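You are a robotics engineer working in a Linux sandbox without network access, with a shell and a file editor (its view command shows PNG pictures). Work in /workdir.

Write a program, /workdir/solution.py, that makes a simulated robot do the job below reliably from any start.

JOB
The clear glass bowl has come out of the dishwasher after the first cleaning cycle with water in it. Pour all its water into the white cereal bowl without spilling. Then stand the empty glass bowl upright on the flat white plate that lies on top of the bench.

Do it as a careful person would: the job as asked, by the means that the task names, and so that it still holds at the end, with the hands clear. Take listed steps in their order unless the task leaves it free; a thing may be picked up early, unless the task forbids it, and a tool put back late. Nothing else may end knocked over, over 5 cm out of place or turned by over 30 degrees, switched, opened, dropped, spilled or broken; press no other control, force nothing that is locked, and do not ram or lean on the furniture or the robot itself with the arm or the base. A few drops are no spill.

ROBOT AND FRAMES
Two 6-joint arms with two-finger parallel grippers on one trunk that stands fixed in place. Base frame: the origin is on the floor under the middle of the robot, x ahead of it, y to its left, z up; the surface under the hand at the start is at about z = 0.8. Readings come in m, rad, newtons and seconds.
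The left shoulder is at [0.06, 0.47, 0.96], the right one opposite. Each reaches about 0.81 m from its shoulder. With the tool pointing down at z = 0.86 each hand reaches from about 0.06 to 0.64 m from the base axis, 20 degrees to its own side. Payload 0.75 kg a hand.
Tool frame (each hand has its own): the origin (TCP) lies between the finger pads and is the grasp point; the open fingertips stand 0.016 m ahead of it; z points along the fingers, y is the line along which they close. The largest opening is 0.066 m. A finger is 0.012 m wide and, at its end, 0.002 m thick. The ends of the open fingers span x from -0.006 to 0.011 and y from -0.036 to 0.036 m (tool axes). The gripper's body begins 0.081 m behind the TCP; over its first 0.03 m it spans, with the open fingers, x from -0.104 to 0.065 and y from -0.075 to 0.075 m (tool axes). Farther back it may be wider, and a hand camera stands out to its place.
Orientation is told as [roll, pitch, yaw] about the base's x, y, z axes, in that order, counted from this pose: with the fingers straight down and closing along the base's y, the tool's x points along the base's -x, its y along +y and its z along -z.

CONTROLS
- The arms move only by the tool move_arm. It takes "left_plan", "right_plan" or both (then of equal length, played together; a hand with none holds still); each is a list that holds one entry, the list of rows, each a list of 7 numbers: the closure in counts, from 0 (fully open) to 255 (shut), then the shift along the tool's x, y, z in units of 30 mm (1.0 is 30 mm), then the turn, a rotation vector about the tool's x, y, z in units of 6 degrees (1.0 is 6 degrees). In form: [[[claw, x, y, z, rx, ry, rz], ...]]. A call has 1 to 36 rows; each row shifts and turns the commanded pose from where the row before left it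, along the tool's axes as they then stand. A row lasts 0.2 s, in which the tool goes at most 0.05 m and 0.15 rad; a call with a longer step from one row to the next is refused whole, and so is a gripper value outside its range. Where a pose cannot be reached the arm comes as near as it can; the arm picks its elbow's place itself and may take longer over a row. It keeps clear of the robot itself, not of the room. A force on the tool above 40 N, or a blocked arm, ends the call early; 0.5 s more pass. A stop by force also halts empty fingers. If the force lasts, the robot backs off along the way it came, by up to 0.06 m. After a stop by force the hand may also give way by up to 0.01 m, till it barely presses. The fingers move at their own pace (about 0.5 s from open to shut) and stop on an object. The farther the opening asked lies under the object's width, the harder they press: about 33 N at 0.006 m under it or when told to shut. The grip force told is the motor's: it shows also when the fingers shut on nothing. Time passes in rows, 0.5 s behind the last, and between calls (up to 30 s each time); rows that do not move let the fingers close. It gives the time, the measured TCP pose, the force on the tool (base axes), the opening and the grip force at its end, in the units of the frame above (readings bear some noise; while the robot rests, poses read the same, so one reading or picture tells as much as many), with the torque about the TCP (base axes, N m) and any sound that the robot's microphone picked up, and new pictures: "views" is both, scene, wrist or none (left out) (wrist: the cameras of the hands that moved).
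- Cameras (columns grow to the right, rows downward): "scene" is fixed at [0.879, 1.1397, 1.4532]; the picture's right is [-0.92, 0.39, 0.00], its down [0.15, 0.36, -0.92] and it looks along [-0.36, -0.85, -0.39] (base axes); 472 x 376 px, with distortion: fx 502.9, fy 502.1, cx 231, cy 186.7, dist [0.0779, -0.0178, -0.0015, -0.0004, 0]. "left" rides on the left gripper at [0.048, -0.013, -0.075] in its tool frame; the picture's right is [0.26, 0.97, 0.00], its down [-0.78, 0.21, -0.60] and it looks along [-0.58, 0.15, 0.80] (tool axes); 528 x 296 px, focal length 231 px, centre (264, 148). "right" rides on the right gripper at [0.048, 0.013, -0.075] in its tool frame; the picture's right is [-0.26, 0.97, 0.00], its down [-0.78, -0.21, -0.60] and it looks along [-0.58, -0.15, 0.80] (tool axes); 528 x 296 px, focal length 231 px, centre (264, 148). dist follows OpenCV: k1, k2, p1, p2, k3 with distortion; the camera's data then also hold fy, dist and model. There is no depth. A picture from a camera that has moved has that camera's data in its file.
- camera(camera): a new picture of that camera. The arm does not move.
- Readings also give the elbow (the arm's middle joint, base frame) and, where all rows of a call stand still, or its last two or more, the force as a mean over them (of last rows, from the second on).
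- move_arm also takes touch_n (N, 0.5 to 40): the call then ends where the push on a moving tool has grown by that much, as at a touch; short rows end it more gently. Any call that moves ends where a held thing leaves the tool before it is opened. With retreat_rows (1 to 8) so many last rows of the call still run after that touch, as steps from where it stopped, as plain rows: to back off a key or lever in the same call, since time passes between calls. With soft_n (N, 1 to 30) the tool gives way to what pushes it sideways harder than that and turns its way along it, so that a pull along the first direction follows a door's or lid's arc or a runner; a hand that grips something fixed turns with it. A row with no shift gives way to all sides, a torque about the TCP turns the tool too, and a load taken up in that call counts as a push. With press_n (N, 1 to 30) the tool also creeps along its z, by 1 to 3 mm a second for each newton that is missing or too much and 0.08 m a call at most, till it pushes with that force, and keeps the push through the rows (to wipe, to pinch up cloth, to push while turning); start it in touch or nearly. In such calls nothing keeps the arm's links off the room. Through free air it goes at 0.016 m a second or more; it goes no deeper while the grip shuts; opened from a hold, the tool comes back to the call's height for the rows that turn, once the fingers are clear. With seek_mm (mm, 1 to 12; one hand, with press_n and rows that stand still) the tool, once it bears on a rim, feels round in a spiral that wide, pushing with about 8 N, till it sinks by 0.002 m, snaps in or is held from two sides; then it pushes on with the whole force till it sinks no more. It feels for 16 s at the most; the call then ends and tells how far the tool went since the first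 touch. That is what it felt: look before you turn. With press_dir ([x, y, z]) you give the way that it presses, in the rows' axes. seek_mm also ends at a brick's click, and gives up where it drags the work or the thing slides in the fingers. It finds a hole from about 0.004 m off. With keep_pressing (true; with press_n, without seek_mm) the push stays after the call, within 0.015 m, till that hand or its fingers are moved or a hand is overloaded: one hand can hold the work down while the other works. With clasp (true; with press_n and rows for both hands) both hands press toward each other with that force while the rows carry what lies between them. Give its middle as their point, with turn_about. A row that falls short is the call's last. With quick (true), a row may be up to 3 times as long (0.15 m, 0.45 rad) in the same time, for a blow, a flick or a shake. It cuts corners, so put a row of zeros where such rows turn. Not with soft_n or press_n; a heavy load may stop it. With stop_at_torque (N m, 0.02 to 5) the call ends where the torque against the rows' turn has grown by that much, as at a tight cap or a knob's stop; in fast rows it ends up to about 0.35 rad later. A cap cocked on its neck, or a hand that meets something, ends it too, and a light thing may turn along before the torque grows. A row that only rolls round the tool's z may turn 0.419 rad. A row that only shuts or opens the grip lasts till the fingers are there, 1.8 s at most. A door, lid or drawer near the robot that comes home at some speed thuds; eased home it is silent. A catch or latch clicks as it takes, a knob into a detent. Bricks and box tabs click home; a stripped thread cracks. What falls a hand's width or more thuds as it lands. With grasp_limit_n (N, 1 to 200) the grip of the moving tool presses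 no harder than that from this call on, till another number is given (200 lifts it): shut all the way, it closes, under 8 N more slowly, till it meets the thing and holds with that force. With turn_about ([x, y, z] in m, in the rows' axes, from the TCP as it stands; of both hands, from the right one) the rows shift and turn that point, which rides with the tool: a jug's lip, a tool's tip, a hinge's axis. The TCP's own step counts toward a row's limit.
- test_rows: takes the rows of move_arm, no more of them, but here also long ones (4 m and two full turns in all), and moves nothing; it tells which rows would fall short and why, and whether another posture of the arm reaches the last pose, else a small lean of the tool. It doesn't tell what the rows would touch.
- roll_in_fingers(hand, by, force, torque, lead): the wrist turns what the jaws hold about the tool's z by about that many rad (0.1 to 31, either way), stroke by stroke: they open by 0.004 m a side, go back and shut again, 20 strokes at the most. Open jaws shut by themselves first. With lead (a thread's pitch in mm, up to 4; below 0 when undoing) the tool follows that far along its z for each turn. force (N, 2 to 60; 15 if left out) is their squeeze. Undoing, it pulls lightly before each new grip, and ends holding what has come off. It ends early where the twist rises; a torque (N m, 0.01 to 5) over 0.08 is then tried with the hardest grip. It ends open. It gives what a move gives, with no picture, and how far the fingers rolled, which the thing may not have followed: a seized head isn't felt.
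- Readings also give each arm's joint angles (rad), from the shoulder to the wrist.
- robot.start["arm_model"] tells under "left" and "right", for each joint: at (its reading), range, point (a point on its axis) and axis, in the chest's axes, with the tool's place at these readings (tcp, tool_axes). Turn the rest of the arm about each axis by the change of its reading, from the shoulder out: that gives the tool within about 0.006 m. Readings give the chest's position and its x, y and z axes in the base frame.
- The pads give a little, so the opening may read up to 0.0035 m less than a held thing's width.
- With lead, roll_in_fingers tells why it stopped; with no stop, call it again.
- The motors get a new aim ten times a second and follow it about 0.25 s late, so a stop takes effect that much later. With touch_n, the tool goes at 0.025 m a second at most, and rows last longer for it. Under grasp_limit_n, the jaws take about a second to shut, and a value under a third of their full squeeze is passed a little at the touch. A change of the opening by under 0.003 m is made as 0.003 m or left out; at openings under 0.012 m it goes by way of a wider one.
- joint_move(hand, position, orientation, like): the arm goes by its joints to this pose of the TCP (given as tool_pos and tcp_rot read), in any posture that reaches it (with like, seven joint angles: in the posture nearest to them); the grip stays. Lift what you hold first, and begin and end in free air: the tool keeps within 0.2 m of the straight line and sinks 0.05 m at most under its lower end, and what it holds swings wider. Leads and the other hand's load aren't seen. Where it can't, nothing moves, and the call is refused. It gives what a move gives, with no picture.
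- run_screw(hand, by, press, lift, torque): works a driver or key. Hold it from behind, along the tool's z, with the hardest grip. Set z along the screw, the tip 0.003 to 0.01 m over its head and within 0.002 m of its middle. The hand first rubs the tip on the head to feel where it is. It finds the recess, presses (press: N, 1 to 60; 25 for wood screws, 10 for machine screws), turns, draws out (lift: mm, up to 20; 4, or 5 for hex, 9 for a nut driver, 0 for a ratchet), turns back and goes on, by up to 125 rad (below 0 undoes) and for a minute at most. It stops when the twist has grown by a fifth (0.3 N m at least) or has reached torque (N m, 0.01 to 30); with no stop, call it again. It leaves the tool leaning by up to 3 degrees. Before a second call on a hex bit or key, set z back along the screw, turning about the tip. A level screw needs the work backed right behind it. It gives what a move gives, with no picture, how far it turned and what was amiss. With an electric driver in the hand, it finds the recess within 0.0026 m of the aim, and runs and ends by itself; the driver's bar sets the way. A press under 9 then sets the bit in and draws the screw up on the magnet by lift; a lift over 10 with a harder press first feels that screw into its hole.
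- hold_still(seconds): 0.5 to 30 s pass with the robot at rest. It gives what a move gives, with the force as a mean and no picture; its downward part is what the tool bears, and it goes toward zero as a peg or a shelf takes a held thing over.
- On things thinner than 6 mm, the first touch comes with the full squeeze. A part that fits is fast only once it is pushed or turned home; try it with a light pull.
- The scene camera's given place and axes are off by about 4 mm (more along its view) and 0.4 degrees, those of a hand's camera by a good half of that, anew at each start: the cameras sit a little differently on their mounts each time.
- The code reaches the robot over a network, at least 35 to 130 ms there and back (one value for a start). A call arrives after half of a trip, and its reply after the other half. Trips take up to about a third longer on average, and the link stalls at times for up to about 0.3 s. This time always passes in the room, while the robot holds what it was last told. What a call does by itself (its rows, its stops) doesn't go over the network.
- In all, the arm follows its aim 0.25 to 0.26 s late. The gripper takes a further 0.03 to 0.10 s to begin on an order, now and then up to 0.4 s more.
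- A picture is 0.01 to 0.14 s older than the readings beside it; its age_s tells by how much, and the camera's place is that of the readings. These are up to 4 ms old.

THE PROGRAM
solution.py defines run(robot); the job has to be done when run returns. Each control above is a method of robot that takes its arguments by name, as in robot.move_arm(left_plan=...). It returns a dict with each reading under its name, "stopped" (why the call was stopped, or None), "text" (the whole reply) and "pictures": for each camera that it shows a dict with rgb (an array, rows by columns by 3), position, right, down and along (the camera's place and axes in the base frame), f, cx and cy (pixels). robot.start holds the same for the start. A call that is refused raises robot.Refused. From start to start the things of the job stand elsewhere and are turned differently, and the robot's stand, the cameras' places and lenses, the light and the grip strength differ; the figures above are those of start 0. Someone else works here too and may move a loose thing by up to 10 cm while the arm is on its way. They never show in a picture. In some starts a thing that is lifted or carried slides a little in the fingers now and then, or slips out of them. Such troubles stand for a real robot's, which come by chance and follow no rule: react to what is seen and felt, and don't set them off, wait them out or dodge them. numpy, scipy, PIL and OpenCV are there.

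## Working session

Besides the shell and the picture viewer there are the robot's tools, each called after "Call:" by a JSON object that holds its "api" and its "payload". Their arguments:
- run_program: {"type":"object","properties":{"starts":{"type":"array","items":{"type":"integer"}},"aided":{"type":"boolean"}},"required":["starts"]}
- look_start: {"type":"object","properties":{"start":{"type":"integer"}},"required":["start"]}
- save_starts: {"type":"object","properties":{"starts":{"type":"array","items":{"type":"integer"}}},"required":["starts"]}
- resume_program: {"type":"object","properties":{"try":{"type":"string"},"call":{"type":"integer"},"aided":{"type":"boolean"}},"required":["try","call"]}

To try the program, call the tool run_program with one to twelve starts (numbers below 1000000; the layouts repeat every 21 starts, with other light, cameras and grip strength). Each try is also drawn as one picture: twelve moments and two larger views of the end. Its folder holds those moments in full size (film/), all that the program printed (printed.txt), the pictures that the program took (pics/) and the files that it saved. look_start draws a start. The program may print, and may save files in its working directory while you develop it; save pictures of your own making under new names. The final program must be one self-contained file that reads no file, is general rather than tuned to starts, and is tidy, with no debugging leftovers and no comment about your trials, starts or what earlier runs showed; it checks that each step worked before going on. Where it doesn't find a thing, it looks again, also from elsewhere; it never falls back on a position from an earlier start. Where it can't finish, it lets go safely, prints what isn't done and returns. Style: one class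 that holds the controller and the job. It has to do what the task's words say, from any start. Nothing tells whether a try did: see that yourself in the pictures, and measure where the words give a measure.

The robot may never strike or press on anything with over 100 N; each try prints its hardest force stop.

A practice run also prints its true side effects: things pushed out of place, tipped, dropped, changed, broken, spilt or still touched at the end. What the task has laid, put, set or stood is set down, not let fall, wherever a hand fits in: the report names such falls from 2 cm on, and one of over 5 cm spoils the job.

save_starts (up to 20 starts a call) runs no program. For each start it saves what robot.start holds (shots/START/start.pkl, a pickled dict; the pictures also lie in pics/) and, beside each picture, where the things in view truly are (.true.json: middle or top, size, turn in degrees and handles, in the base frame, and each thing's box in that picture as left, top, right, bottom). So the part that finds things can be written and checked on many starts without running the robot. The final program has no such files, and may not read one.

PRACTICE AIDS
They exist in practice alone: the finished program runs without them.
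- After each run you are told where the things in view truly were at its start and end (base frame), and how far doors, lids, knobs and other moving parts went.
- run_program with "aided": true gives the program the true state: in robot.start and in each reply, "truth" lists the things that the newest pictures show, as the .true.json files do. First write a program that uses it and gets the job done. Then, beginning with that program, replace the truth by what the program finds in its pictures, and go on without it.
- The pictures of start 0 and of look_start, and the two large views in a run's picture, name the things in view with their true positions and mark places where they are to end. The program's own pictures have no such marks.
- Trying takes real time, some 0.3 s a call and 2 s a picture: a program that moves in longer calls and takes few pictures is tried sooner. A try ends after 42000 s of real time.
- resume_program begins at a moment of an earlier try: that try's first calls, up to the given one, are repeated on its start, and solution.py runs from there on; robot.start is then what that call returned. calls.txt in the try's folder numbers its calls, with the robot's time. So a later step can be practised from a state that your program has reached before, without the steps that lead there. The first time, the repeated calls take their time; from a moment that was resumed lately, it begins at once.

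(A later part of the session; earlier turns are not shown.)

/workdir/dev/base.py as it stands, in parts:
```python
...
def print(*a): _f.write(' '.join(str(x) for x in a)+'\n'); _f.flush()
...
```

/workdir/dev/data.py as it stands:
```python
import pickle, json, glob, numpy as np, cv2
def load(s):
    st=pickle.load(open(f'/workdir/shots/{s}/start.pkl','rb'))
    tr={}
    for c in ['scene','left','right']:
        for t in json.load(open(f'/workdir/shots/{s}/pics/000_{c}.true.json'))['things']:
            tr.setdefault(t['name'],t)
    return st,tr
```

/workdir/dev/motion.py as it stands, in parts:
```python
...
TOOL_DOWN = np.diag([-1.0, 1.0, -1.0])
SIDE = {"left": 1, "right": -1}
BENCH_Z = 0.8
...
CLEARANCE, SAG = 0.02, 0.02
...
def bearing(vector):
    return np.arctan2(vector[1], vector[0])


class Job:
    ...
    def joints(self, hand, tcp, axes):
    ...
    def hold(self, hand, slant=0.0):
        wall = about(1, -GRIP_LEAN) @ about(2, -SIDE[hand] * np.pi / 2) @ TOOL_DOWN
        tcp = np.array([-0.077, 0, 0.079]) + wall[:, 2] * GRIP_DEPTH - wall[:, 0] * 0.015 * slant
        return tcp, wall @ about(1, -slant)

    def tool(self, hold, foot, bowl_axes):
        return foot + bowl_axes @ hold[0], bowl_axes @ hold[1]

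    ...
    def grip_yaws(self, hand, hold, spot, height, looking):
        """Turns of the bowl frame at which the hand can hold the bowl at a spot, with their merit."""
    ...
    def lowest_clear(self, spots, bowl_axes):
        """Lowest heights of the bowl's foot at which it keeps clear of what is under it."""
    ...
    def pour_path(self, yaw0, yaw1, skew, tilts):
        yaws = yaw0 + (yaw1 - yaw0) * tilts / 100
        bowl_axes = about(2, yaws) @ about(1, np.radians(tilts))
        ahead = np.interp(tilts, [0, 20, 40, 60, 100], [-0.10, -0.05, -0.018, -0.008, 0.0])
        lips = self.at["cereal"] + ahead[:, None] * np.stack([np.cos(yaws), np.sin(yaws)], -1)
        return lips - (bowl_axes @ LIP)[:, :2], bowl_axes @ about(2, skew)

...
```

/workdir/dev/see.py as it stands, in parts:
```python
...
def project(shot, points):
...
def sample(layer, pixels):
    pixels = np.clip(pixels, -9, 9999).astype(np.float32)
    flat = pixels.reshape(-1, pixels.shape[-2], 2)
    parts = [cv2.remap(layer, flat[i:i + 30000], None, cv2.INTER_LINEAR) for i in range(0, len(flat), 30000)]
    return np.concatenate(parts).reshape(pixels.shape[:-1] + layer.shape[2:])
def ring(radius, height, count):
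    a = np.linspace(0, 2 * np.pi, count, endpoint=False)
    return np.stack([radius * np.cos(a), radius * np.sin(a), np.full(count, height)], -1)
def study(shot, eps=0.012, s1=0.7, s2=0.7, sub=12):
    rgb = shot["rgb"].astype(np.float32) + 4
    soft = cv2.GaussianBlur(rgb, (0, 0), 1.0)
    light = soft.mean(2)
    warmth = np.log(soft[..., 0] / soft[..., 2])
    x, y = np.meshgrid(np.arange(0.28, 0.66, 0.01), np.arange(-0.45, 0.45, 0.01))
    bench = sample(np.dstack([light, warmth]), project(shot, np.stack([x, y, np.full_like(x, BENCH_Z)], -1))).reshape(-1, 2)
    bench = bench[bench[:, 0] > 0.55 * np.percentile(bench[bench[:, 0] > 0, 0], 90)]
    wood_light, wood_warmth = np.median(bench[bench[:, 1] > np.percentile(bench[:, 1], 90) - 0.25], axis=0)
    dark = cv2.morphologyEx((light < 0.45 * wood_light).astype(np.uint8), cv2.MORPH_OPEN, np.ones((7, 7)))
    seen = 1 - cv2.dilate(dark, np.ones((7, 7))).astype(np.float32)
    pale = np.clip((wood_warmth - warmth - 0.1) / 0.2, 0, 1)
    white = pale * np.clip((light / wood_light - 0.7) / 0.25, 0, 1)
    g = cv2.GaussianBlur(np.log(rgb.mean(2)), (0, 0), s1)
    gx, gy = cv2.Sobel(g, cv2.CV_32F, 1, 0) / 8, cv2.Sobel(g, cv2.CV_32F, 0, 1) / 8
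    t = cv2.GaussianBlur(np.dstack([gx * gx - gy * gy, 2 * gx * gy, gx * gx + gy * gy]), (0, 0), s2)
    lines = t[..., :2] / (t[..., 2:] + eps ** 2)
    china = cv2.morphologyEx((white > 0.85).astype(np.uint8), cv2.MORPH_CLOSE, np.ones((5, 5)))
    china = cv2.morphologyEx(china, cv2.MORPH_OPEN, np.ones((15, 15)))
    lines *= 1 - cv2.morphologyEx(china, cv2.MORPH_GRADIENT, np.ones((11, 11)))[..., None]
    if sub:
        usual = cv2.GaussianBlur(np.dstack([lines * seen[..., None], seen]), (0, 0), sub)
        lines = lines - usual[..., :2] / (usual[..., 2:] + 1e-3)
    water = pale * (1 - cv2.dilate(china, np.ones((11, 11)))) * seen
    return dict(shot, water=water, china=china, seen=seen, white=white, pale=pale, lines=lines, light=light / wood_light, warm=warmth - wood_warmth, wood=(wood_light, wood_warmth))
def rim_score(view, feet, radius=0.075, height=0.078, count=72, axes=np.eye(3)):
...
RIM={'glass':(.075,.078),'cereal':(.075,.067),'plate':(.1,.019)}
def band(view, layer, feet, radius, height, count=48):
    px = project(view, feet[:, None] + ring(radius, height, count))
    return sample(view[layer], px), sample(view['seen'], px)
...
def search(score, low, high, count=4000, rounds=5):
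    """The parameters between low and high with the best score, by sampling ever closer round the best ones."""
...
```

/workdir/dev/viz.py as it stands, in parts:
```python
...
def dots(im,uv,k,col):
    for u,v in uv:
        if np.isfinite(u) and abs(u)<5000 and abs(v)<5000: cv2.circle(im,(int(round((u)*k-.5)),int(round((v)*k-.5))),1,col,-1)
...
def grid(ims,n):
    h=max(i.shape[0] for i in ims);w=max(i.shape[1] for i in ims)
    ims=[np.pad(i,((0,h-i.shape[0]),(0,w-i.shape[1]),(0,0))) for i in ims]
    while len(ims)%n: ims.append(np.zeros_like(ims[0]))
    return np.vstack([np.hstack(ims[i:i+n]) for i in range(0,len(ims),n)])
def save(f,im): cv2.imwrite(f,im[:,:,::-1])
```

View /workdir/dev/o.png

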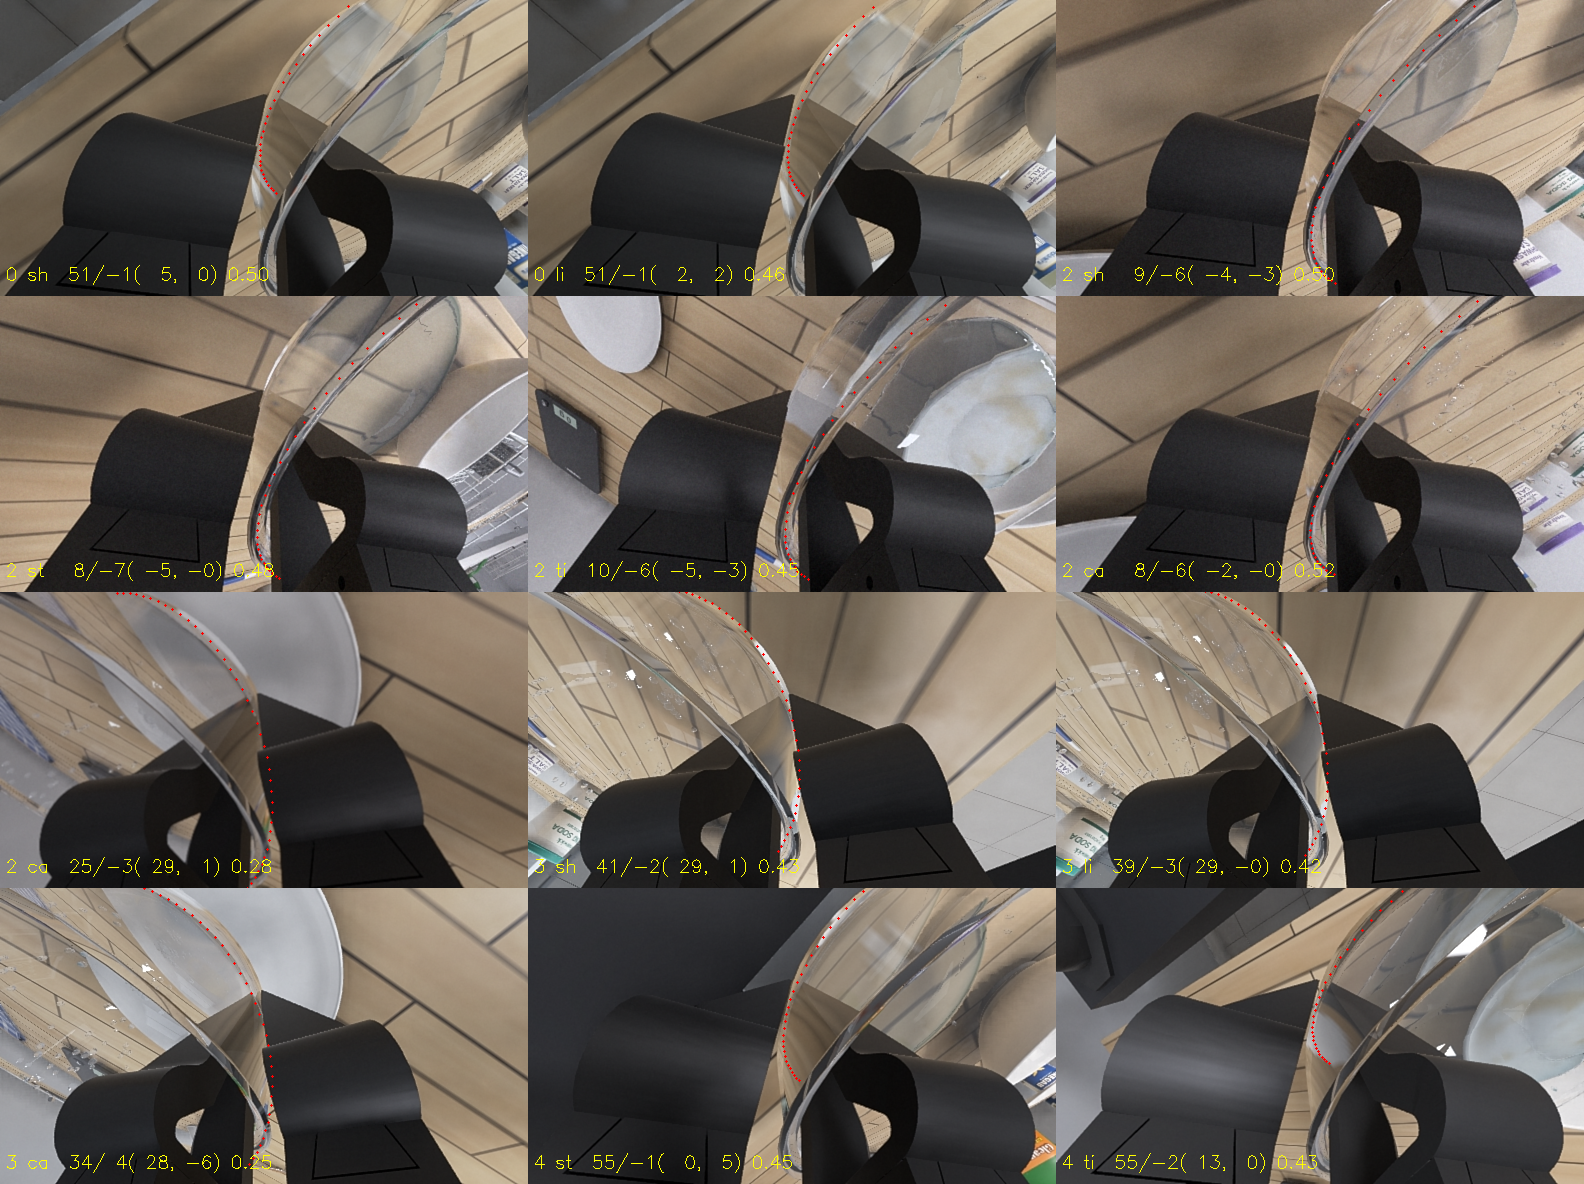

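```bash
cd /workdir/dev && cat > t2.py <<'E'
from motion import *
from data import load
import time,types
np.set_printoptions(precision=3,suppress=True,linewidth=200)
def margin(self, hand, tcp, axes):
    q, reach = self.joints(hand, tcp, axes); q = np.degrees(q)
    return np.min([590 - 1000 * reach, 4*(79-q[...,1]), 2*(150 - q[..., 2]), 2*(170 - abs(q[..., 3])), 2*(q[..., 4] - 10), 4*(124 - q[..., 4]), 2*(170 - abs(q[..., 5]))], axis=0)
Job.margin=margin
for s in range(21):
    st,tr=load(s); j=Job(types.SimpleNamespace(start=st))
    j.at={k:np.array(tr[n]['centre'][:2]) for k,n in {'glass':'glass bowl','cereal':'used cereal bowl','plate':'side plate'}.items()}
    line=f"{s:2d}"
    for sl in (0,12,22):
        H=j.hold('left',np.radians(sl)); tilts=np.arange(0,101,12.5); base=bearing(j.at['cereal']-j.shoulder['left'][:2]); res=[]
        for first in range(50,131,10):
            best=-999
            for change in range(0,46,15):
                spots,B=j.pour_path(base+np.radians(first),base+np.radians(first+change),0,tilts)
                feet=np.column_stack([spots,j.lowest_clear(spots,B)+SAG]); best=max(best,j.margin('left',*j.tool(H,feet,B)).min())
            res.append((best,first,spots[0][0]))
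        ok=[r for r in res if r[0]>45] or [max(res)]
        y,m=j.grip_yaws('left',H,j.at['glass'],0,False)
        line+=f" | best {max(res)[0]:3.0f}@{max(res)[1]:3d} last ok {ok[-1][1]:3d} x {ok[-1][2]:.2f} grasp {m.max():3.0f}"
    print(line)
E
python t2.py
```

```text
 0 | best  73@ 60 last ok  80 x 0.41 grasp  97 | best  99@ 80 last ok  90 x 0.44 grasp  93 | best  84@ 80 last ok  90 x 0.44 grasp  90
 1 | best  98@ 60 last ok  80 x 0.20 grasp  63 | best 106@ 80 last ok  90 x 0.22 grasp  64 | best  81@ 80 last ok 100 x 0.24 grasp  58
 2 | best  81@100 last ok 120 x 0.35 grasp 100 | best  74@ 90 last ok 110 x 0.32 grasp  97 | best  65@ 80 last ok 100 x 0.29 grasp  85
 3 | best 104@ 80 last ok  90 x 0.38 grasp  84 | best 102@ 80 last ok 100 x 0.41 grasp  78 | best  77@ 80 last ok 100 x 0.41 grasp  69
 4 | best  56@ 60 last ok  80 x 0.25 grasp  71 | best  91@ 70 last ok  80 x 0.25 grasp  74 | best  86@ 80 last ok  90 x 0.27 grasp  77
 5 | best  96@ 90 last ok 100 x 0.31 grasp  68 | best  95@ 90 last ok 110 x 0.34 grasp  68 | best  75@ 80 last ok 110 x 0.34 grasp  71
 6 | best  57@ 60 last ok  80 x 0.34 grasp  74 | best  92@ 70 last ok  80 x 0.34 grasp  69 | best  86@ 80 last ok  90 x 0.36 grasp  67
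 7 | best 105@ 70 last ok  90 x 0.37 grasp  65 | best 104@ 80 last ok  90 x 0.37 grasp  69 | best  79@ 80 last ok 100 x 0.40 grasp  69
 8 | best 106@ 80 last ok  90 x 0.36 grasp  84 | best 102@ 80 last ok 100 x 0.39 grasp  77 | best  77@ 80 last ok 100 x 0.39 grasp  72
 9 | best  77@ 60 last ok  80 x 0.34 grasp  85 | best 102@ 80 last ok  90 x 0.37 grasp  77 | best  84@ 80 last ok  90 x 0.37 grasp  70
10 | best  92@ 60 last ok  80 x 0.22 grasp  70 | best 107@ 80 last ok  90 x 0.24 grasp  70 | best  82@ 80 last ok 100 x 0.27 grasp  70
11 | best  33@ 60 last ok  60 x 0.33 grasp   9 | best  70@ 60 last ok  80 x 0.37 grasp  13 | best  90@ 80 last ok  80 x 0.37 grasp  24
12 | best  69@ 60 last ok  80 x 0.26 grasp  81 | best  97@ 70 last ok  90 x 0.28 grasp  74 | best  85@ 80 last ok  90 x 0.28 grasp  63
13 | best  97@ 60 last ok  80 x 0.37 grasp  79 | best 106@ 80 last ok  90 x 0.40 grasp  71 | best  81@ 80 last ok 100 x 0.43 grasp  69
14 | best 102@ 80 last ok  90 x 0.40 grasp  83 | best 101@ 80 last ok 100 x 0.43 grasp  74 | best  76@ 80 last ok 110 x 0.47 grasp  74
15 | best  90@ 70 last ok 110 x 0.36 grasp  94 | best  86@ 90 last ok 110 x 0.36 grasp  90 | best  75@ 80 last ok 110 x 0.36 grasp  88
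16 | best  61@ 60 last ok  80 x 0.37 grasp  75 | best  96@ 70 last ok  80 x 0.37 grasp  67 | best  86@ 80 last ok  90 x 0.40 grasp  65
17 | best  97@ 80 last ok 100 x 0.26 grasp  79 | best 100@ 80 last ok 100 x 0.26 grasp  71 | best  76@ 80 last ok 110 x 0.28 grasp  68
18 | best 106@ 60 last ok  90 x 0.28 grasp  77 | best 105@ 80 last ok  90 x 0.28 grasp  69 | best  80@ 80 last ok 100 x 0.30 grasp  60
19 | best  93@ 60 last ok  80 x 0.30 grasp  85 | best 107@ 80 last ok  90 x 0.32 grasp  75 | best  81@ 80 last ok 100 x 0.35 grasp  73
20 | best  47@ 60 last ok  70 x 0.14 grasp -36 | best  84@ 60 last ok  80 x 0.15 grasp -31 | best  89@ 80 last ok  90 x 0.16 grasp -21
```

```bash
cd /workdir/dev && cat > p8.py <<'E'
from see import *
import pickle, viz, sys
np.set_printoptions(precision=2,suppress=True,linewidth=200)
D=pickle.load(open('cache.pkl','rb'))
def pose(st,h): return np.array(st[h+'_tool_pos']),Rotation.from_euler("xyz", st[h + "_tcp_rot"]).as_matrix() @ TOOL_DOWN
def fit(v,tcp,name,c,span,tilt=.15,dz=0,pen=.5,m=.004,R=None,count=48,zpen=0,wl=.5):
    r,z=RIM[name]; r=R or r
    def pix(G,rad):
        P=np.column_stack([G[:,:2],BENCH_Z+G[:,2]])[:,None]+ring(rad,z,count)-tcp
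        return project(v,tcp+P@Rotation.from_rotvec(np.column_stack([G[:,3:],np.zeros(len(G))])).as_matrix())
    def score(G):
        px=pix(G,r); al=np.roll(px,1,1)-np.roll(px,-1,1); tw=2*np.arctan2(al[...,0],-al[...,1]); l=sample(v['raw' if name!='glass' else 'lines'],px); seen=sample(v['seen'],px)
        s=(l[...,0]*np.cos(tw)+l[...,1]*np.sin(tw))
        if name!='glass':
            s=wl*s+(1-wl)*sample(v['white'],pix(G,r-m))*(1-sample(v['white'],pix(G,r+m)))
        return (s*seen).mean(1)-pen*(G[:,3:]**2).sum(1)-zpen*G[:,2]**2
    g,s=search(score,[c[0]-span,c[1]-span,-dz,-tilt,-tilt],[c[0]+span,c[1]+span,dz,tilt,tilt],3000,6)
    return g,s,pix(g[None],r)[0]
cache={}
def ev(tag,name,cam=None,show=False,span=.04,**kw):
    E=[];ims=[]
    for i,d in enumerate(D):
        if d['tag']==tag and d['cam']!='scene' and d['cam']==(cam or d['cam']):
            if i not in cache: cache[i]=study(d['shot'],sub=35)
            T=np.array(d['tr'][name]['centre'][:2]); g,s,px=fit(cache[i],pose(d['state'],d['cam'])[0],name,T,span,**kw)
            E.append([d['s'],*(g[:2]-T)*1000,g[2]*1000,*np.degrees(g[3:]),s]); im=d['shot']['rgb'].copy(); viz.dots(im,px+.5,1,(255,0,0)); ims.append(im)
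    E=np.array(E); e=np.linalg.norm(E[:,1:3],axis=1)
    if show: print(E); viz.save('o.png',viz.grid(ims[:9],3))
    print(tag,name,kw,'mean',E[:,1:4].mean(0),'err',np.percentile(e,[50,90,100]),'score',np.percentile(E[:,-1],[0,10,50]))
if __name__=='__main__':
  for tag,name,cam in [('look_cereal','cereal',None),('look_plate','plate',None),('stage','cereal',None),('tilt','cereal',None),('carry2','plate','right'),('after','plate','right'),('near','glass',None),('pre','glass',None)]:
    for kw in [dict(tilt=0),dict(tilt=0,dz=.03),dict(tilt=.2),dict(tilt=.2,pen=3)]: ev(tag,name,cam,**kw)
E
sed -i 's/^    china = cv2.morphologyEx((white/    raw = lines.copy()\n&/; s/dict(shot, water=water,/dict(shot, raw=raw, water=water,/' see.py; time python p8.py
```

```text
look_cereal cereal {'tilt': 0} mean [0.   2.73 0.  ] err [ 9.8  23.54 31.23] score [0.72 0.78 0.89]
look_cereal cereal {'tilt': 0, 'dz': 0.03} mean [ 0.98  2.44 -3.35] err [ 9.58 22.8  31.17] score [0.77 0.86 0.96]
look_cereal cereal {'tilt': 0.2} mean [ 2.49 -0.4   0.  ] err [ 9.12 16.37 19.21] score [0.79 0.88 0.95]
look_cereal cereal {'tilt': 0.2, 'pen': 3} mean [3.07 1.63 0.  ] err [ 8.42 18.19 21.52] score [0.78 0.88 0.94]
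look_plate plate {'tilt': 0} mean [1.8  1.21 0.  ] err [ 8.41 17.07 19.34] score [0.72 0.83 0.88]
look_plate plate {'tilt': 0, 'dz': 0.03} mean [ 2.8   1.57 -1.86] err [ 8.83 17.19 18.43] score [0.85 0.87 0.9 ]
look_plate plate {'tilt': 0.2} mean [3.91 2.83 0.  ] err [ 8.71 17.78 20.24] score [0.86 0.88 0.9 ]
look_plate plate {'tilt': 0.2, 'pen': 3} mean [4.24 1.37 0.  ] err [ 8.21 15.57 20.03] score [0.85 0.88 0.9 ]
stage cereal {'tilt': 0} mean [2.   6.16 0.  ] err [27.68 42.57 47.63] score [0.14 0.15 0.21]
stage cereal {'tilt': 0, 'dz': 0.03} mean [ 25.24  21.5  -13.29] err [43.83 52.86 55.28] score [0.14 0.2  0.27]
stage cereal {'tilt': 0.2} mean [15.67 21.1   0.  ] err [40.55 49.04 56.37] score [0.19 0.25 0.35]
stage cereal {'tilt': 0.2, 'pen': 3} mean [19.21 23.32  0.  ] err [34.72 49.04 50.69] score [0.18 0.21 0.33]
tilt cereal {'tilt': 0} mean [-6.29 -3.89  0.  ] err [12.81 39.98 43.53] score [0.22 0.23 0.28]
tilt cereal {'tilt': 0, 'dz': 0.03} mean [ -4.8   -5.07 -15.79] err [11.9  39.65 45.79] score [0.24 0.27 0.31]
tilt cereal {'tilt': 0.2} mean [-7.2   9.57  0.  ] err [16.93 33.92 39.99] score [0.24 0.27 0.32]
tilt cereal {'tilt': 0.2, 'pen': 3} mean [-3.17  1.57  0.  ] err [10.86 22.11 36.99] score [0.23 0.24 0.31]
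carry2 plate {'tilt': 0} mean [ 8.48 -1.96  0.  ] err [ 7.97 26.47 34.25] score [0.   0.12 0.21]
carry2 plate {'tilt': 0, 'dz': 0.03} mean [2.28 0.86 3.17] err [ 6.57 12.75 16.95] score [0.   0.16 0.26]
carry2 plate {'tilt': 0.2} mean [4.81 6.51 0.  ] err [ 5.76 25.15 47.72] score [-0.    0.17  0.28]
carry2 plate {'tilt': 0.2, 'pen': 3} mean [5.09 6.72 0.  ] err [ 6.81 25.02 47.72] score [-0.    0.16  0.28]
after plate {'tilt': 0} mean [7.54 2.13 0.  ] err [11.89 35.08 49.78] score [0.   0.29 0.49]
after plate {'tilt': 0, 'dz': 0.03} mean [ 5.69  1.51 -4.87] err [ 8.92 36.52 41.9 ] score [0.   0.36 0.57]
after plate {'tilt': 0.2} mean [ 8.34 11.44  0.  ] err [12.93 43.66 50.75] score [-0.    0.37  0.57]
after plate {'tilt': 0.2, 'pen': 3} mean [5.48 4.3  0.  ] err [12.03 27.71 47.72] score [-0.    0.35  0.56]
near glass {'tilt': 0} mean [-1.07  1.56  0.  ] err [ 7.7  13.3  29.83] score [0.25 0.33 0.45]
near glass {'tilt': 0, 'dz': 0.03} mean [ 0.34  2.19 -7.2 ] err [ 8.04 15.   19.5 ] score [0.31 0.4  0.5 ]
near glass {'tilt': 0.2} mean [4.88 1.6  0.  ] err [11.02 22.49 30.64] score [0.33 0.41 0.52]
near glass {'tilt': 0.2, 'pen': 3} mean [1.68 2.1  0.  ] err [ 7.94 12.28 28.24] score [0.27 0.38 0.51]
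pre glass {'tilt': 0} mean [-5.77  3.38  0.  ] err [10.47 24.38 36.88] score [0.18 0.25 0.3 ]
pre glass {'tilt': 0, 'dz': 0.03} mean [  0.73   4.9  -14.23] err [12.76 22.6  34.45] score [0.26 0.32 0.36]
pre glass {'tilt': 0.2} mean [-0.5   3.53  0.  ] err [ 8.61 20.96 32.85] score [0.27 0.32 0.37]
pre glass {'tilt': 0.2, 'pen': 3} mean [-3.14  3.26  0.  ] err [ 9.31 19.45 37.18] score [0.27 0.29 0.34]
real	0m37.855s
user	0m35.133s
sys	0m4.140s
```

```bash
cd /workdir/dev && python -c "
from p8 import *
for s in (0,3,13,18):
  for c in ('left','right'):
    print(s,c,' '.join('%s:%.0f/%.2f'%(d['tag'][:3],*study(d['shot'])['wood']) for d in D if d['s']==s and d['cam']==c))
ev('stage','cereal',show=True,tilt=.2,pen=3)
" | cut -c1-330 | head -8
```

```text
0 left sta:158/0.27 sca:153/0.29 sca:157/0.27 loo:144/0.29 nea:168/0.29 pre:137/0.29 shu:153/0.25 lif:143/0.25 sta:143/0.24 til:143/0.30 pou:148/0.19 bac:130/0.27 car:140/0.28 aft:140/0.28
0 right sta:133/0.33 sca:136/0.32 sca:131/0.33 loo:129/0.33 nea:146/0.30 pre:144/0.29 nea:146/0.30 pre:144/0.29 shu:148/0.28 lif:130/0.29 car:115/0.31 aft:128/0.33
3 left sta:171/0.24 sca:178/0.24 sca:180/0.24 loo:162/0.26 nea:160/0.25 pre:160/0.24 shu:165/0.22 lif:159/0.22 sta:140/0.20 til:163/0.26 pou:160/0.16 bac:141/0.21 car:166/0.22 aft:167/0.26
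3 right sta:167/0.27 sca:163/0.26 sca:160/0.26 loo:161/0.26 nea:166/0.22 pre:165/0.22 shu:168/0.20 lif:165/0.21 car:148/0.24 aft:167/0.27
13 left sta:170/0.33 sca:150/0.33 sca:174/0.32 loo:153/0.34 nea:139/0.34 pre:151/0.33 shu:148/0.31 lif:162/0.31 sta:131/0.27 til:158/0.34 pou:164/0.24 bac:130/0.29 car:151/0.31 aft:169/0.33
13 right sta:143/0.31 sca:140/0.31 sca:151/0.31 loo:155/0.31 nea:153/0.30 pre:156/0.28 shu:148/0.27 lif:161/0.27 car:160/0.26 aft:153/0.31
18 left sta:156/0.26 sca:150/0.27 sca:158/0.26 loo:146/0.27 nea:143/0.28 pre:136/0.27 shu:137/0.24 lif:131/0.24 sta:134/0.18 til:128/0.26 pou:143/0.20 bac:146/0.21 car:135/0.24 aft:127/0.28
18 right sta:137/0.24 sca:151/0.23 sca:143/0.23 loo:150/0.22 nea:158/0.22 pre:153/0.21 nea:155/0.22 pre:160/0.21 nea:160/0.22 pre:162/0.22 shu:140/0.20 lif:154/0.20 car:155/0.20 aft:165/0.23
```

View /workdir/dev/o.png

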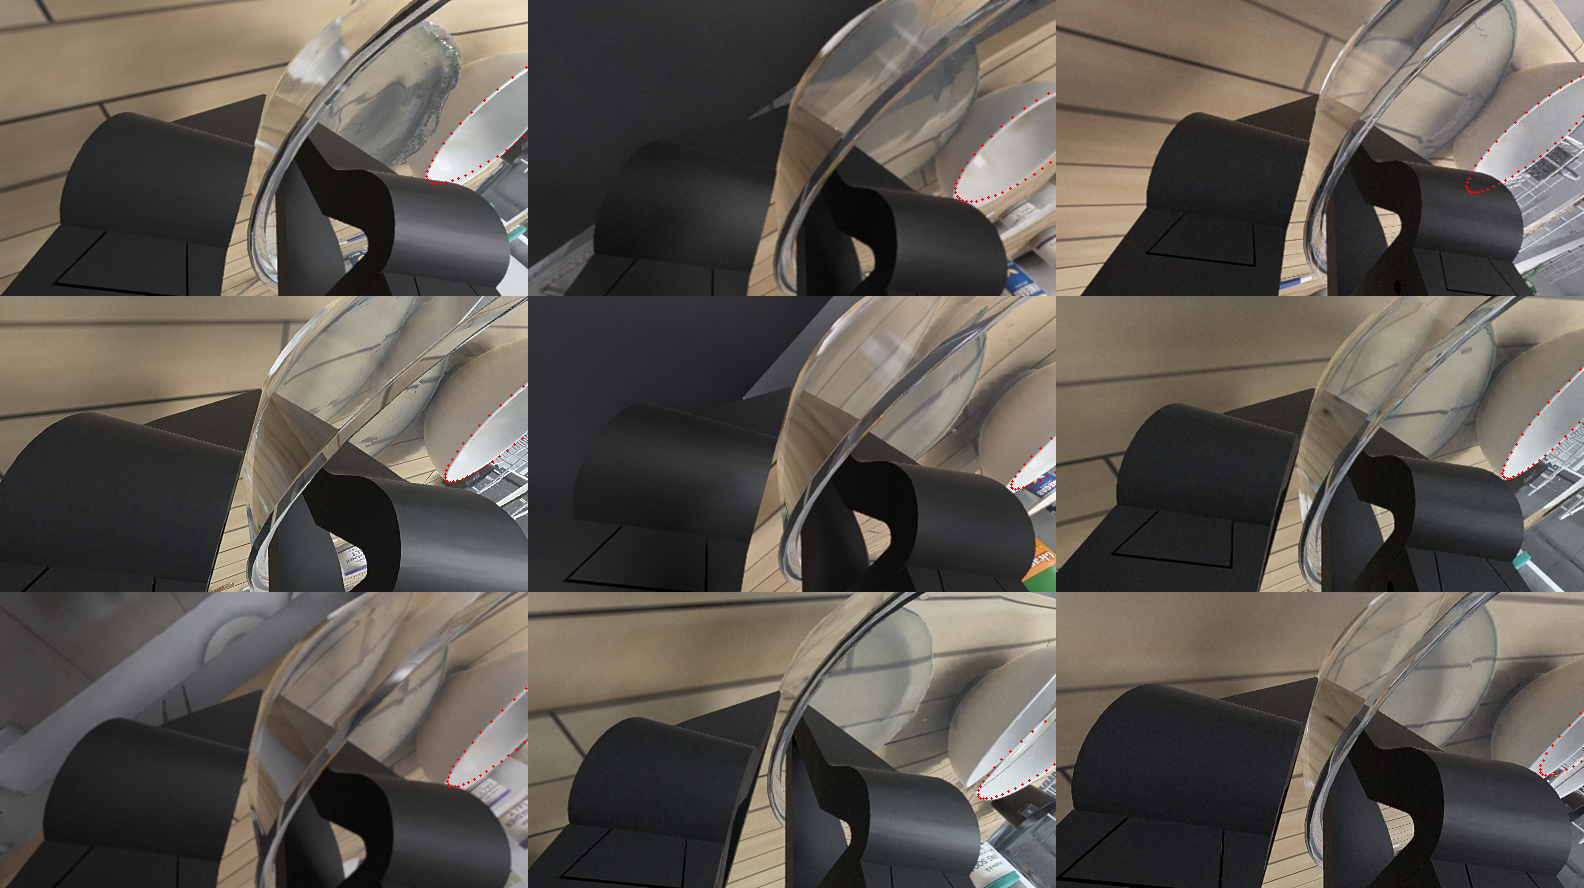

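```bash
cd /workdir/dev && python -c "
from p8 import *
ev('tilt','cereal',show=True,tilt=.2,pen=3,span=.1)
for kw in [dict(wl=1),dict(wl=0),dict(wl=.8)]: ev('tilt','cereal',tilt=.2,pen=3,span=.1,**kw)
" | cut -c1-330
```

```text
[[  0.     5.38  -1.94   0.     0.04   0.03   0.24]
 [  1.   -21.11 -23.35   0.     2.3   -2.19   0.26]
 [  2.     7.71   1.45   0.     1.6    4.62   0.3 ]
 [  3.   -12.54 -33.08   0.     2.57  -2.1    0.3 ]
 [  4.   -35.63   0.17   0.     1.44  -4.23   0.24]
 [  5.    -5.79   0.56   0.     1.67  -0.41   0.31]
 [  6.     0.64   0.25   0.     1.04   0.09   0.26]
 [  8.    -3.66   3.7    0.    -1.28   1.22   0.24]
 [  9.    -1.94   7.06   0.     3.55   1.03   0.34]
 [ 10.     7.14  14.89   0.     0.24   0.04   0.33]
 [ 11.    -1.35  11.04   0.     1.72  -0.14   0.28]
 [ 12.    -2.17   2.2    0.     1.36   0.27   0.33]
 [ 13.     1.34   7.56   0.     1.58  -1.01   0.31]
 [ 14.    -3.37  12.93   0.     3.36   0.15   0.3 ]
 [ 16.    -8.46   4.75   0.     3.65  -2.75   0.31]
 [ 18.   -11.19   2.4    0.    -0.44  -3.47   0.31]]
tilt cereal {'tilt': 0.2, 'pen': 3} mean [-5.31  0.66  0.  ] err [ 8.77 33.43 35.63] score [0.24 0.24 0.3 ]
tilt cereal {'tilt': 0.2, 'pen': 3, 'wl': 1} mean [  9.34 -25.34   0.  ] err [ 22.43  88.04 130.86] score [0.23 0.27 0.3 ]
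tilt cereal {'tilt': 0.2, 'pen': 3, 'wl': 0} mean [-6.01  2.22  0.  ] err [ 7.98 28.93 44.18] score [0.25 0.26 0.33]
tilt cereal {'tilt': 0.2, 'pen': 3, 'wl': 0.8} mean [-4.78 -8.97  0.  ] err [11.79 47.76 70.92] score [0.23 0.25 0.29]
```

View /workdir/dev/o.png

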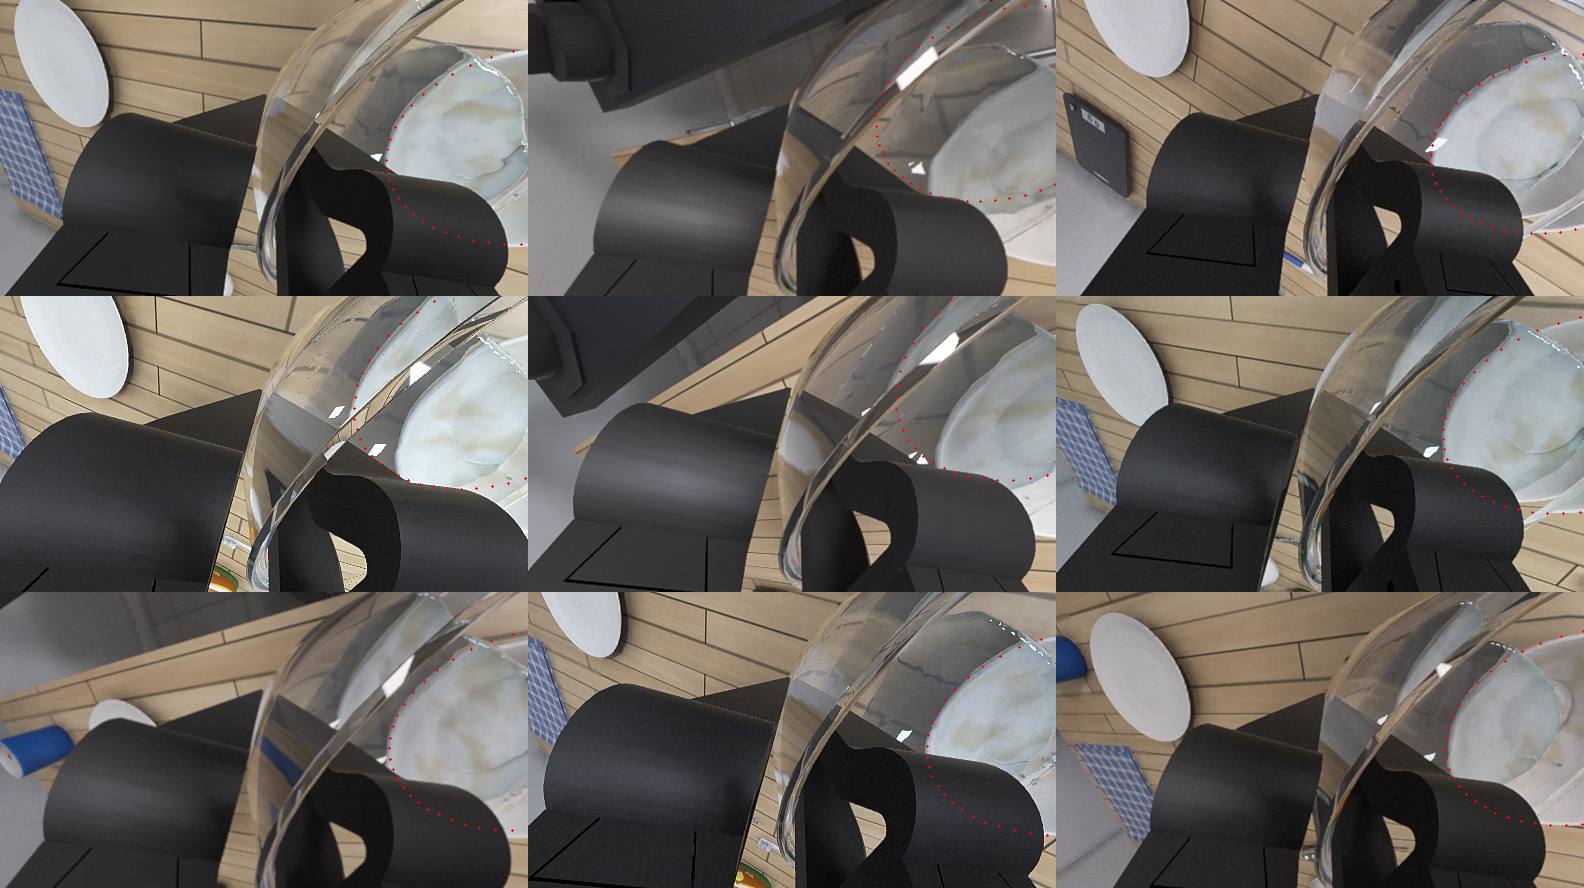

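```bash
cd /workdir/dev && cat > p9.py <<'E'
from p8 import *
ims=[]
for s in sorted({d['s'] for d in D}):
    line=f'{s:2d}'
    for name,tags in(('cereal',('stage','tilt')),('plate',('after','carry2'))):
        ds=[d for d in D if d['s']==s and d['cam']=='scene']
        T=np.array(ds[0]['tr'][name]['centre'][:2])
        f=lambda d,c,sp:fit(study(d['shot']),np.zeros(3),name,c,sp,tilt=0,m=.008,wl=.5)
        g0,s0,_=f(ds[0],T,.05); line+=f" | {name} {np.linalg.norm(g0[:2]-T)*1000:3.0f} {s0:.2f}"
        for tag in tags:
            dd=[d for d in ds if d['tag']==tag]
            if not dd: continue
            d=dd[-1 if tag=='carry2' else 0]
            g,sc,px=f(d,g0[:2],.11); line+=f"  {tag[:2]} {np.linalg.norm(g[:2]-g0[:2])*1000:3.0f} {sc:.2f}"
            if tag=='stage':
                im=d['shot']['rgb'].copy(); viz.dots(im,px[::2]+.5,1,(255,0,0)); ims.append(cv2.resize(cv2.getRectSubPix(im,(130,110),tuple(px.mean(0))),None,fx=1.6,fy=1.6))
    print(line)
viz.save('o.png',viz.grid(ims,6))
E
python p9.py
```

```text
 0 | cereal  13 0.89  st   0 0.88  ti   0 0.87 | plate  13 0.93  af   3 0.80  ca   0 0.84
 1 | cereal  11 0.91  st   0 0.91  ti   0 0.90 | plate  21 0.85  af   1 0.84  ca   2 0.84
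 2 | cereal  10 0.54  st   0 0.50  ti   0 0.54 | plate  12 0.94  af   2 0.90  ca   2 0.69
 3 | cereal   3 0.78  st   0 0.78  ti   4 0.79 | plate   5 0.74  af   1 0.73  ca   5 0.78
 4 | cereal  11 0.90  st   0 0.91  ti   1 0.86 | plate  16 0.94  af   2 0.82  ca   1 0.82
 5 | cereal  10 0.62  st   2 0.44  ti   2 0.40 | plate   8 0.62  af   1 0.62  ca   6 0.54
 6 | cereal  26 0.77  st   1 0.79  ti   1 0.78 | plate  32 0.64  af   5 0.67  ca   5 0.78
 7 | cereal   5 0.51  st   2 0.43 | plate   5 0.55
 8 | cereal  11 0.91  st   0 0.91  ti   1 0.84 | plate  20 0.96  af   2 0.84  ca   2 0.87
 9 | cereal  13 0.87  st   1 0.87  ti   1 0.83 | plate  28 0.92  af   4 0.74  ca   6 0.72
10 | cereal   4 0.91  st   0 0.92  ti   1 0.86 | plate  12 0.96  af   4 0.72  ca   1 0.86
11 | cereal  12 0.86  st   0 0.87  ti   0 0.84 | plate  16 0.80  af   1 0.84  ca   3 0.82
12 | cereal   3 0.83  st   2 0.86  ti   3 0.82 | plate   3 0.89  af   4 0.76  ca   2 0.86
13 | cereal  14 0.81  st   2 0.83  ti   1 0.85 | plate  24 0.73  af   5 0.73  ca   0 0.81
14 | cereal  17 0.80  st   1 0.82  ti   0 0.82 | plate  31 0.73  af   5 0.72  ca   6 0.75
16 | cereal  23 0.81  st   1 0.47  ti   4 0.45 | plate  22 0.90  af   1 0.88  ca   1 0.78
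18 | cereal   3 0.63  st   7 0.67  ti   4 0.62 | plate  15 0.75  af   1 0.73  ca   1 0.85
20 | cereal  13 0.87 | plate  14 0.68  af   2 0.51  ca   3 0.54
```

View /workdir/dev/o.png

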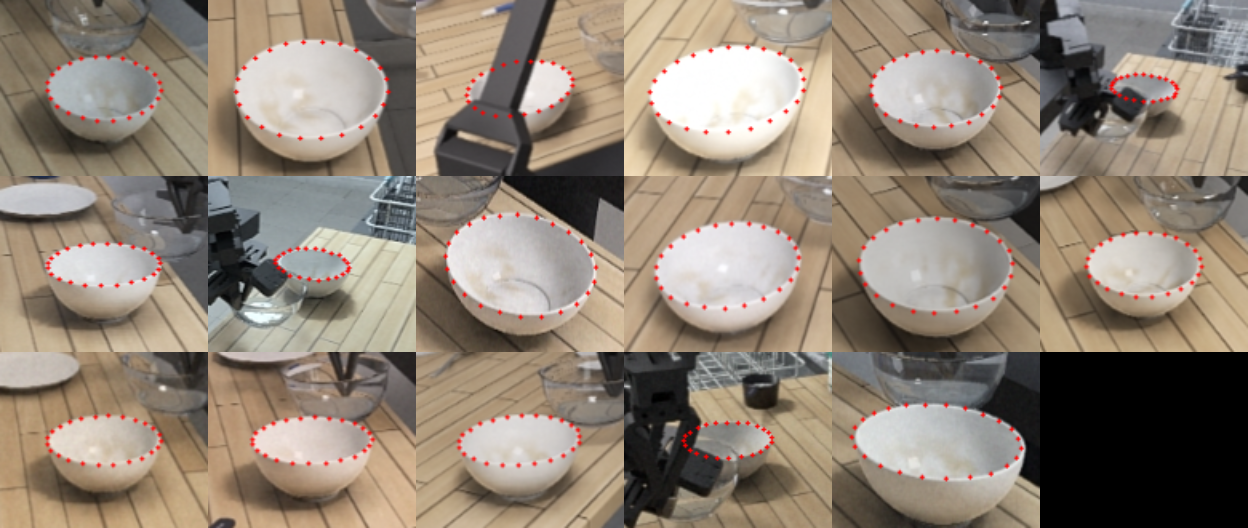

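```bash
cd /workdir/dev && python - <<'E'
s=open('see.py').read()
s=s.replace("""    wood_light, wood_warmth = np.median(bench[bench[:, 1] > np.percentile(bench[:, 1], 90) - 0.25], axis=0)
""","""    wood_light, wood_warmth = np.median(bench[bench[:, 1] > np.percentile(bench[:, 1], 90) - 0.12], axis=0)
""").replace("(wood_warmth - warmth - 0.1) / 0.2","(wood_warmth - warmth - 0.09) / 0.15")
open('see.py','w').write(s)
E
cat > p10.py <<'E'
from p8 import *
# closing-direction error against the position at which shutting would not have moved the bowl
def cases(tag):
    for i,d in enumerate(D):
        if d['tag']==tag and d['cam']!='scene':
            nxt=[e for e in D[i+1:i+8] if e['s']==d['s'] and e['tag']=='shut' and e['cam']==d['cam'] and e['i']-d['i']<7]
            if not nxt or any(e['tag']==tag and e['s']==d['s'] and d['i']<e['i']<nxt[0]['i'] for e in D[i+1:i+8]): continue
            e=nxt[0]; p,A=pose(e['state'],e['cam']); hold=Job.hold(None,e['cam']); B=A@hold[1].T; foot=p-B@hold[0]
            ideal=np.array(d['tr']['glass']['centre'][:2])-(np.array(e['tr']['glass']['centre'][:2])-(foot+B[:,2]*.04)[:2])
            yield d,study(d['shot'],sub=35),ideal,B[:2,:2]
for tag in('near','pre'):
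    C=list(cases(tag))
    for kw in [dict(tilt=0),dict(tilt=0,dz=.03),dict(tilt=.2,pen=3),dict(tilt=.2,pen=3,R=.073),dict(tilt=.2,pen=3,dz=.02,zpen=200),dict(tilt=.2,pen=3,dz=.02,zpen=200,R=.073)]:
        E=[]
        for d,v,ideal,M in C:
            g,s,_=fit(v,pose(d['state'],d['cam'])[0],'glass',ideal,.05,count=72,**kw); e=(g[:2]-ideal)@M; E.append([e[0]*1000,e[1]*1000*SIDE[d['cam']],g[2]*1000,s])
        E=np.array(E); print(tag,len(E),kw,'mean',E.mean(0),'sd',E.std(0)[:3],'max',abs(E).max(0)[:2],'min s',E[:,3].min().round(2))
print('water')
for full in(True,False):
    W=[]
    for d in D:
        if d['tag'] in('near','after') and d['cam']!='scene' and d['full']==full and d['tr']['glass']['foot_top_z'][0]<.803:
            v=study(d['shot'],sub=35); g,s,_=fit(v,pose(d['state'],d['cam'])[0],'glass',d['tr']['glass']['centre'],.04,tilt=0,dz=.02)
            F=np.array([[g[0],g[1],.8+g[2]]]); a=np.concatenate([band(v,'warm',F,r,.012)[0] for r in(.01,.02,.03)]); W.append(np.median(a))
    print(full,np.sort(W))
print('fusion')
for name,tag in(('cereal','look_cereal'),('plate','look_plate')):
    E=[]
    for s in sorted({d['s'] for d in D}):
        w=[d for d in D if d['s']==s and d['tag']==tag]; sc=[d for d in D if d['s']==s and d['cam']=='scene'][0]
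        if not w: continue
        d=w[0]; T=np.array(d['tr'][name]['centre'][:2])
        g=fit(study(d['shot']),pose(d['state'],d['cam'])[0],name,T,.05,tilt=.2,pen=1)[0][:2]-T; h=fit(study(sc['shot']),np.zeros(3),name,T,.05,tilt=0,m=.008)[0][:2]-T
        a=T-sc['shot']['position'][:2]; a/=np.linalg.norm(a); M=np.array([a,[-a[1],a[0]]]); E.append([*M@g,*M@h])
    E=np.array(E)*1000; f=E[:,:2]+(E[:,2:]-E[:,:2])*[.25,.55]
    print(name,'rms',np.sqrt((E**2).mean(0)),'mean',E.mean(0),'wrist',np.percentile(np.linalg.norm(E[:,:2],axis=1),[50,90,100]),'fused',np.percentile(np.linalg.norm(f,axis=1),[50,90,100]))
for kw in [dict(tilt=0,dz=.03),dict(tilt=.2,pen=3)]: ev('after','plate','right',**kw)
E
time python p10.py
```

```text
near 33 {'tilt': 0} mean [0.32 2.74 0.   0.42] sd [6.62 8.07 0.  ] max [16.87 22.39] min s 0.24
near 33 {'tilt': 0, 'dz': 0.03} mean [ 2.18  0.22 -4.88  0.47] sd [6.66 6.7  9.2 ] max [20.46 20.59] min s 0.3
near 33 {'tilt': 0.2, 'pen': 3} mean [3.12 0.74 0.   0.47] sd [5.8  6.56 0.  ] max [17.99 20.1 ] min s 0.28
near 33 {'tilt': 0.2, 'pen': 3, 'R': 0.073} mean [0.9  3.46 0.   0.47] sd [7.16 6.75 0.  ] max [19.33 25.9 ] min s 0.28
near 33 {'tilt': 0.2, 'pen': 3, 'dz': 0.02, 'zpen': 200} mean [ 4.61  1.73 -2.48  0.48] sd [6.18 6.66 4.26] max [22.18 18.9 ] min s 0.28
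near 33 {'tilt': 0.2, 'pen': 3, 'dz': 0.02, 'zpen': 200, 'R': 0.073} mean [1.36 3.4  0.44 0.48] sd [7.46 7.17 4.38] max [19.13 23.55] min s 0.28
pre 36 {'tilt': 0} mean [-3.01  2.55  0.    0.3 ] sd [5.59 8.01 0.  ] max [21.3  23.41] min s 0.19
pre 36 {'tilt': 0, 'dz': 0.03} mean [  2.64  -6.67 -13.34   0.36] sd [4.75 5.5  8.06] max [13.93 17.97] min s 0.27
pre 36 {'tilt': 0.2, 'pen': 3} mean [-0.26 -0.41  0.    0.34] sd [4.05 6.53 0.  ] max [ 9.9  16.31] min s 0.25
pre 36 {'tilt': 0.2, 'pen': 3, 'R': 0.073} mean [-2.18 -0.66  0.    0.35] sd [4.24 5.27 0.  ] max [11.9  12.73] min s 0.27
pre 36 {'tilt': 0.2, 'pen': 3, 'dz': 0.02, 'zpen': 200} mean [ 0.71 -3.22 -3.95  0.35] sd [4.12 5.1  3.56] max [12.47 14.82] min s 0.26
pre 36 {'tilt': 0.2, 'pen': 3, 'dz': 0.02, 'zpen': 200, 'R': 0.073} mean [-2.23 -2.09 -3.05  0.35] sd [4.35 6.06 3.62] max [ 9.92 14.  ] min s 0.27
water
True [-0.23 -0.23 -0.22 -0.21 -0.2  -0.19 -0.19 -0.18 -0.17 -0.14 -0.13 -0.13 -0.12 -0.11 -0.11 -0.11 -0.11 -0.11 -0.11 -0.1  -0.09 -0.09]
False [-0.08 -0.04 -0.04 -0.03 -0.03 -0.03 -0.03 -0.02 -0.02 -0.02 -0.02 -0.02 -0.02 -0.02 -0.02 -0.02 -0.02 -0.02 -0.02 -0.02 -0.01 -0.01 -0.01 -0.01 -0.01 -0.01 -0.01 -0.   -0.   -0.   -0.    0.    0.
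  0.    0.01  0.01  0.02  0.02  0.03]
fusion
cereal rms [ 7.78  7.33 12.29  5.07] mean [-0.26  2.12  6.31 -1.29] wrist [ 8.98 14.38 22.27] fused [ 5.98 11.3  14.12]
plate rms [ 7.06  7.72 19.22  5.73] mean [-1.6   3.12 13.07 -2.06] wrist [ 9.1  14.88 18.55] fused [ 7.13  9.81 12.  ]
after plate {'tilt': 0, 'dz': 0.03} mean [ 5.76  1.63 -4.27] err [ 8.71 36.56 41.76] score [0.   0.37 0.57]
after plate {'tilt': 0.2, 'pen': 3} mean [4.65 3.92 0.  ] err [ 9.37 24.05 47.72] score [-0.    0.36  0.57]
real	0m30.229s
user	0m30.071s
sys	0m1.159s
```

```bash
cd /workdir/dev && cat > p11.py <<'E'
from p8 import *
W=[]
for d in D:
    if d['tag'] in('near','after') and d['cam']!='scene' and d['tr']['glass']['foot_top_z'][0]<.803:
        v=study(d['shot'],sub=35); g,s,_=fit(v,pose(d['state'],d['cam'])[0],'glass',d['tr']['glass']['centre'],.04,tilt=.2,pen=3)
        F=np.array([[g[0],g[1],.8+g[2]]]); a=np.concatenate([band(v,'warm',F,r,.012)[0] for r in(.01,.02,.03)])
        im=cv2.resize(d['shot']['rgb'][:190,150:380],None,fx=1.3,fy=1.3); cv2.putText(im,f"{d['s']} {d['tag']} {np.median(a):.2f}",(5,235),0,.6,(255,0,0),2)
        W.append((np.median(a),d['full'],im))
W.sort(key=lambda w:w[0])
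viz.save('o.png',viz.grid([w[2] for w in W if not w[1]][:4]+[w[2] for w in W if w[1]][-4:],4))
E
python p11.py
```

```text
(no output)
```

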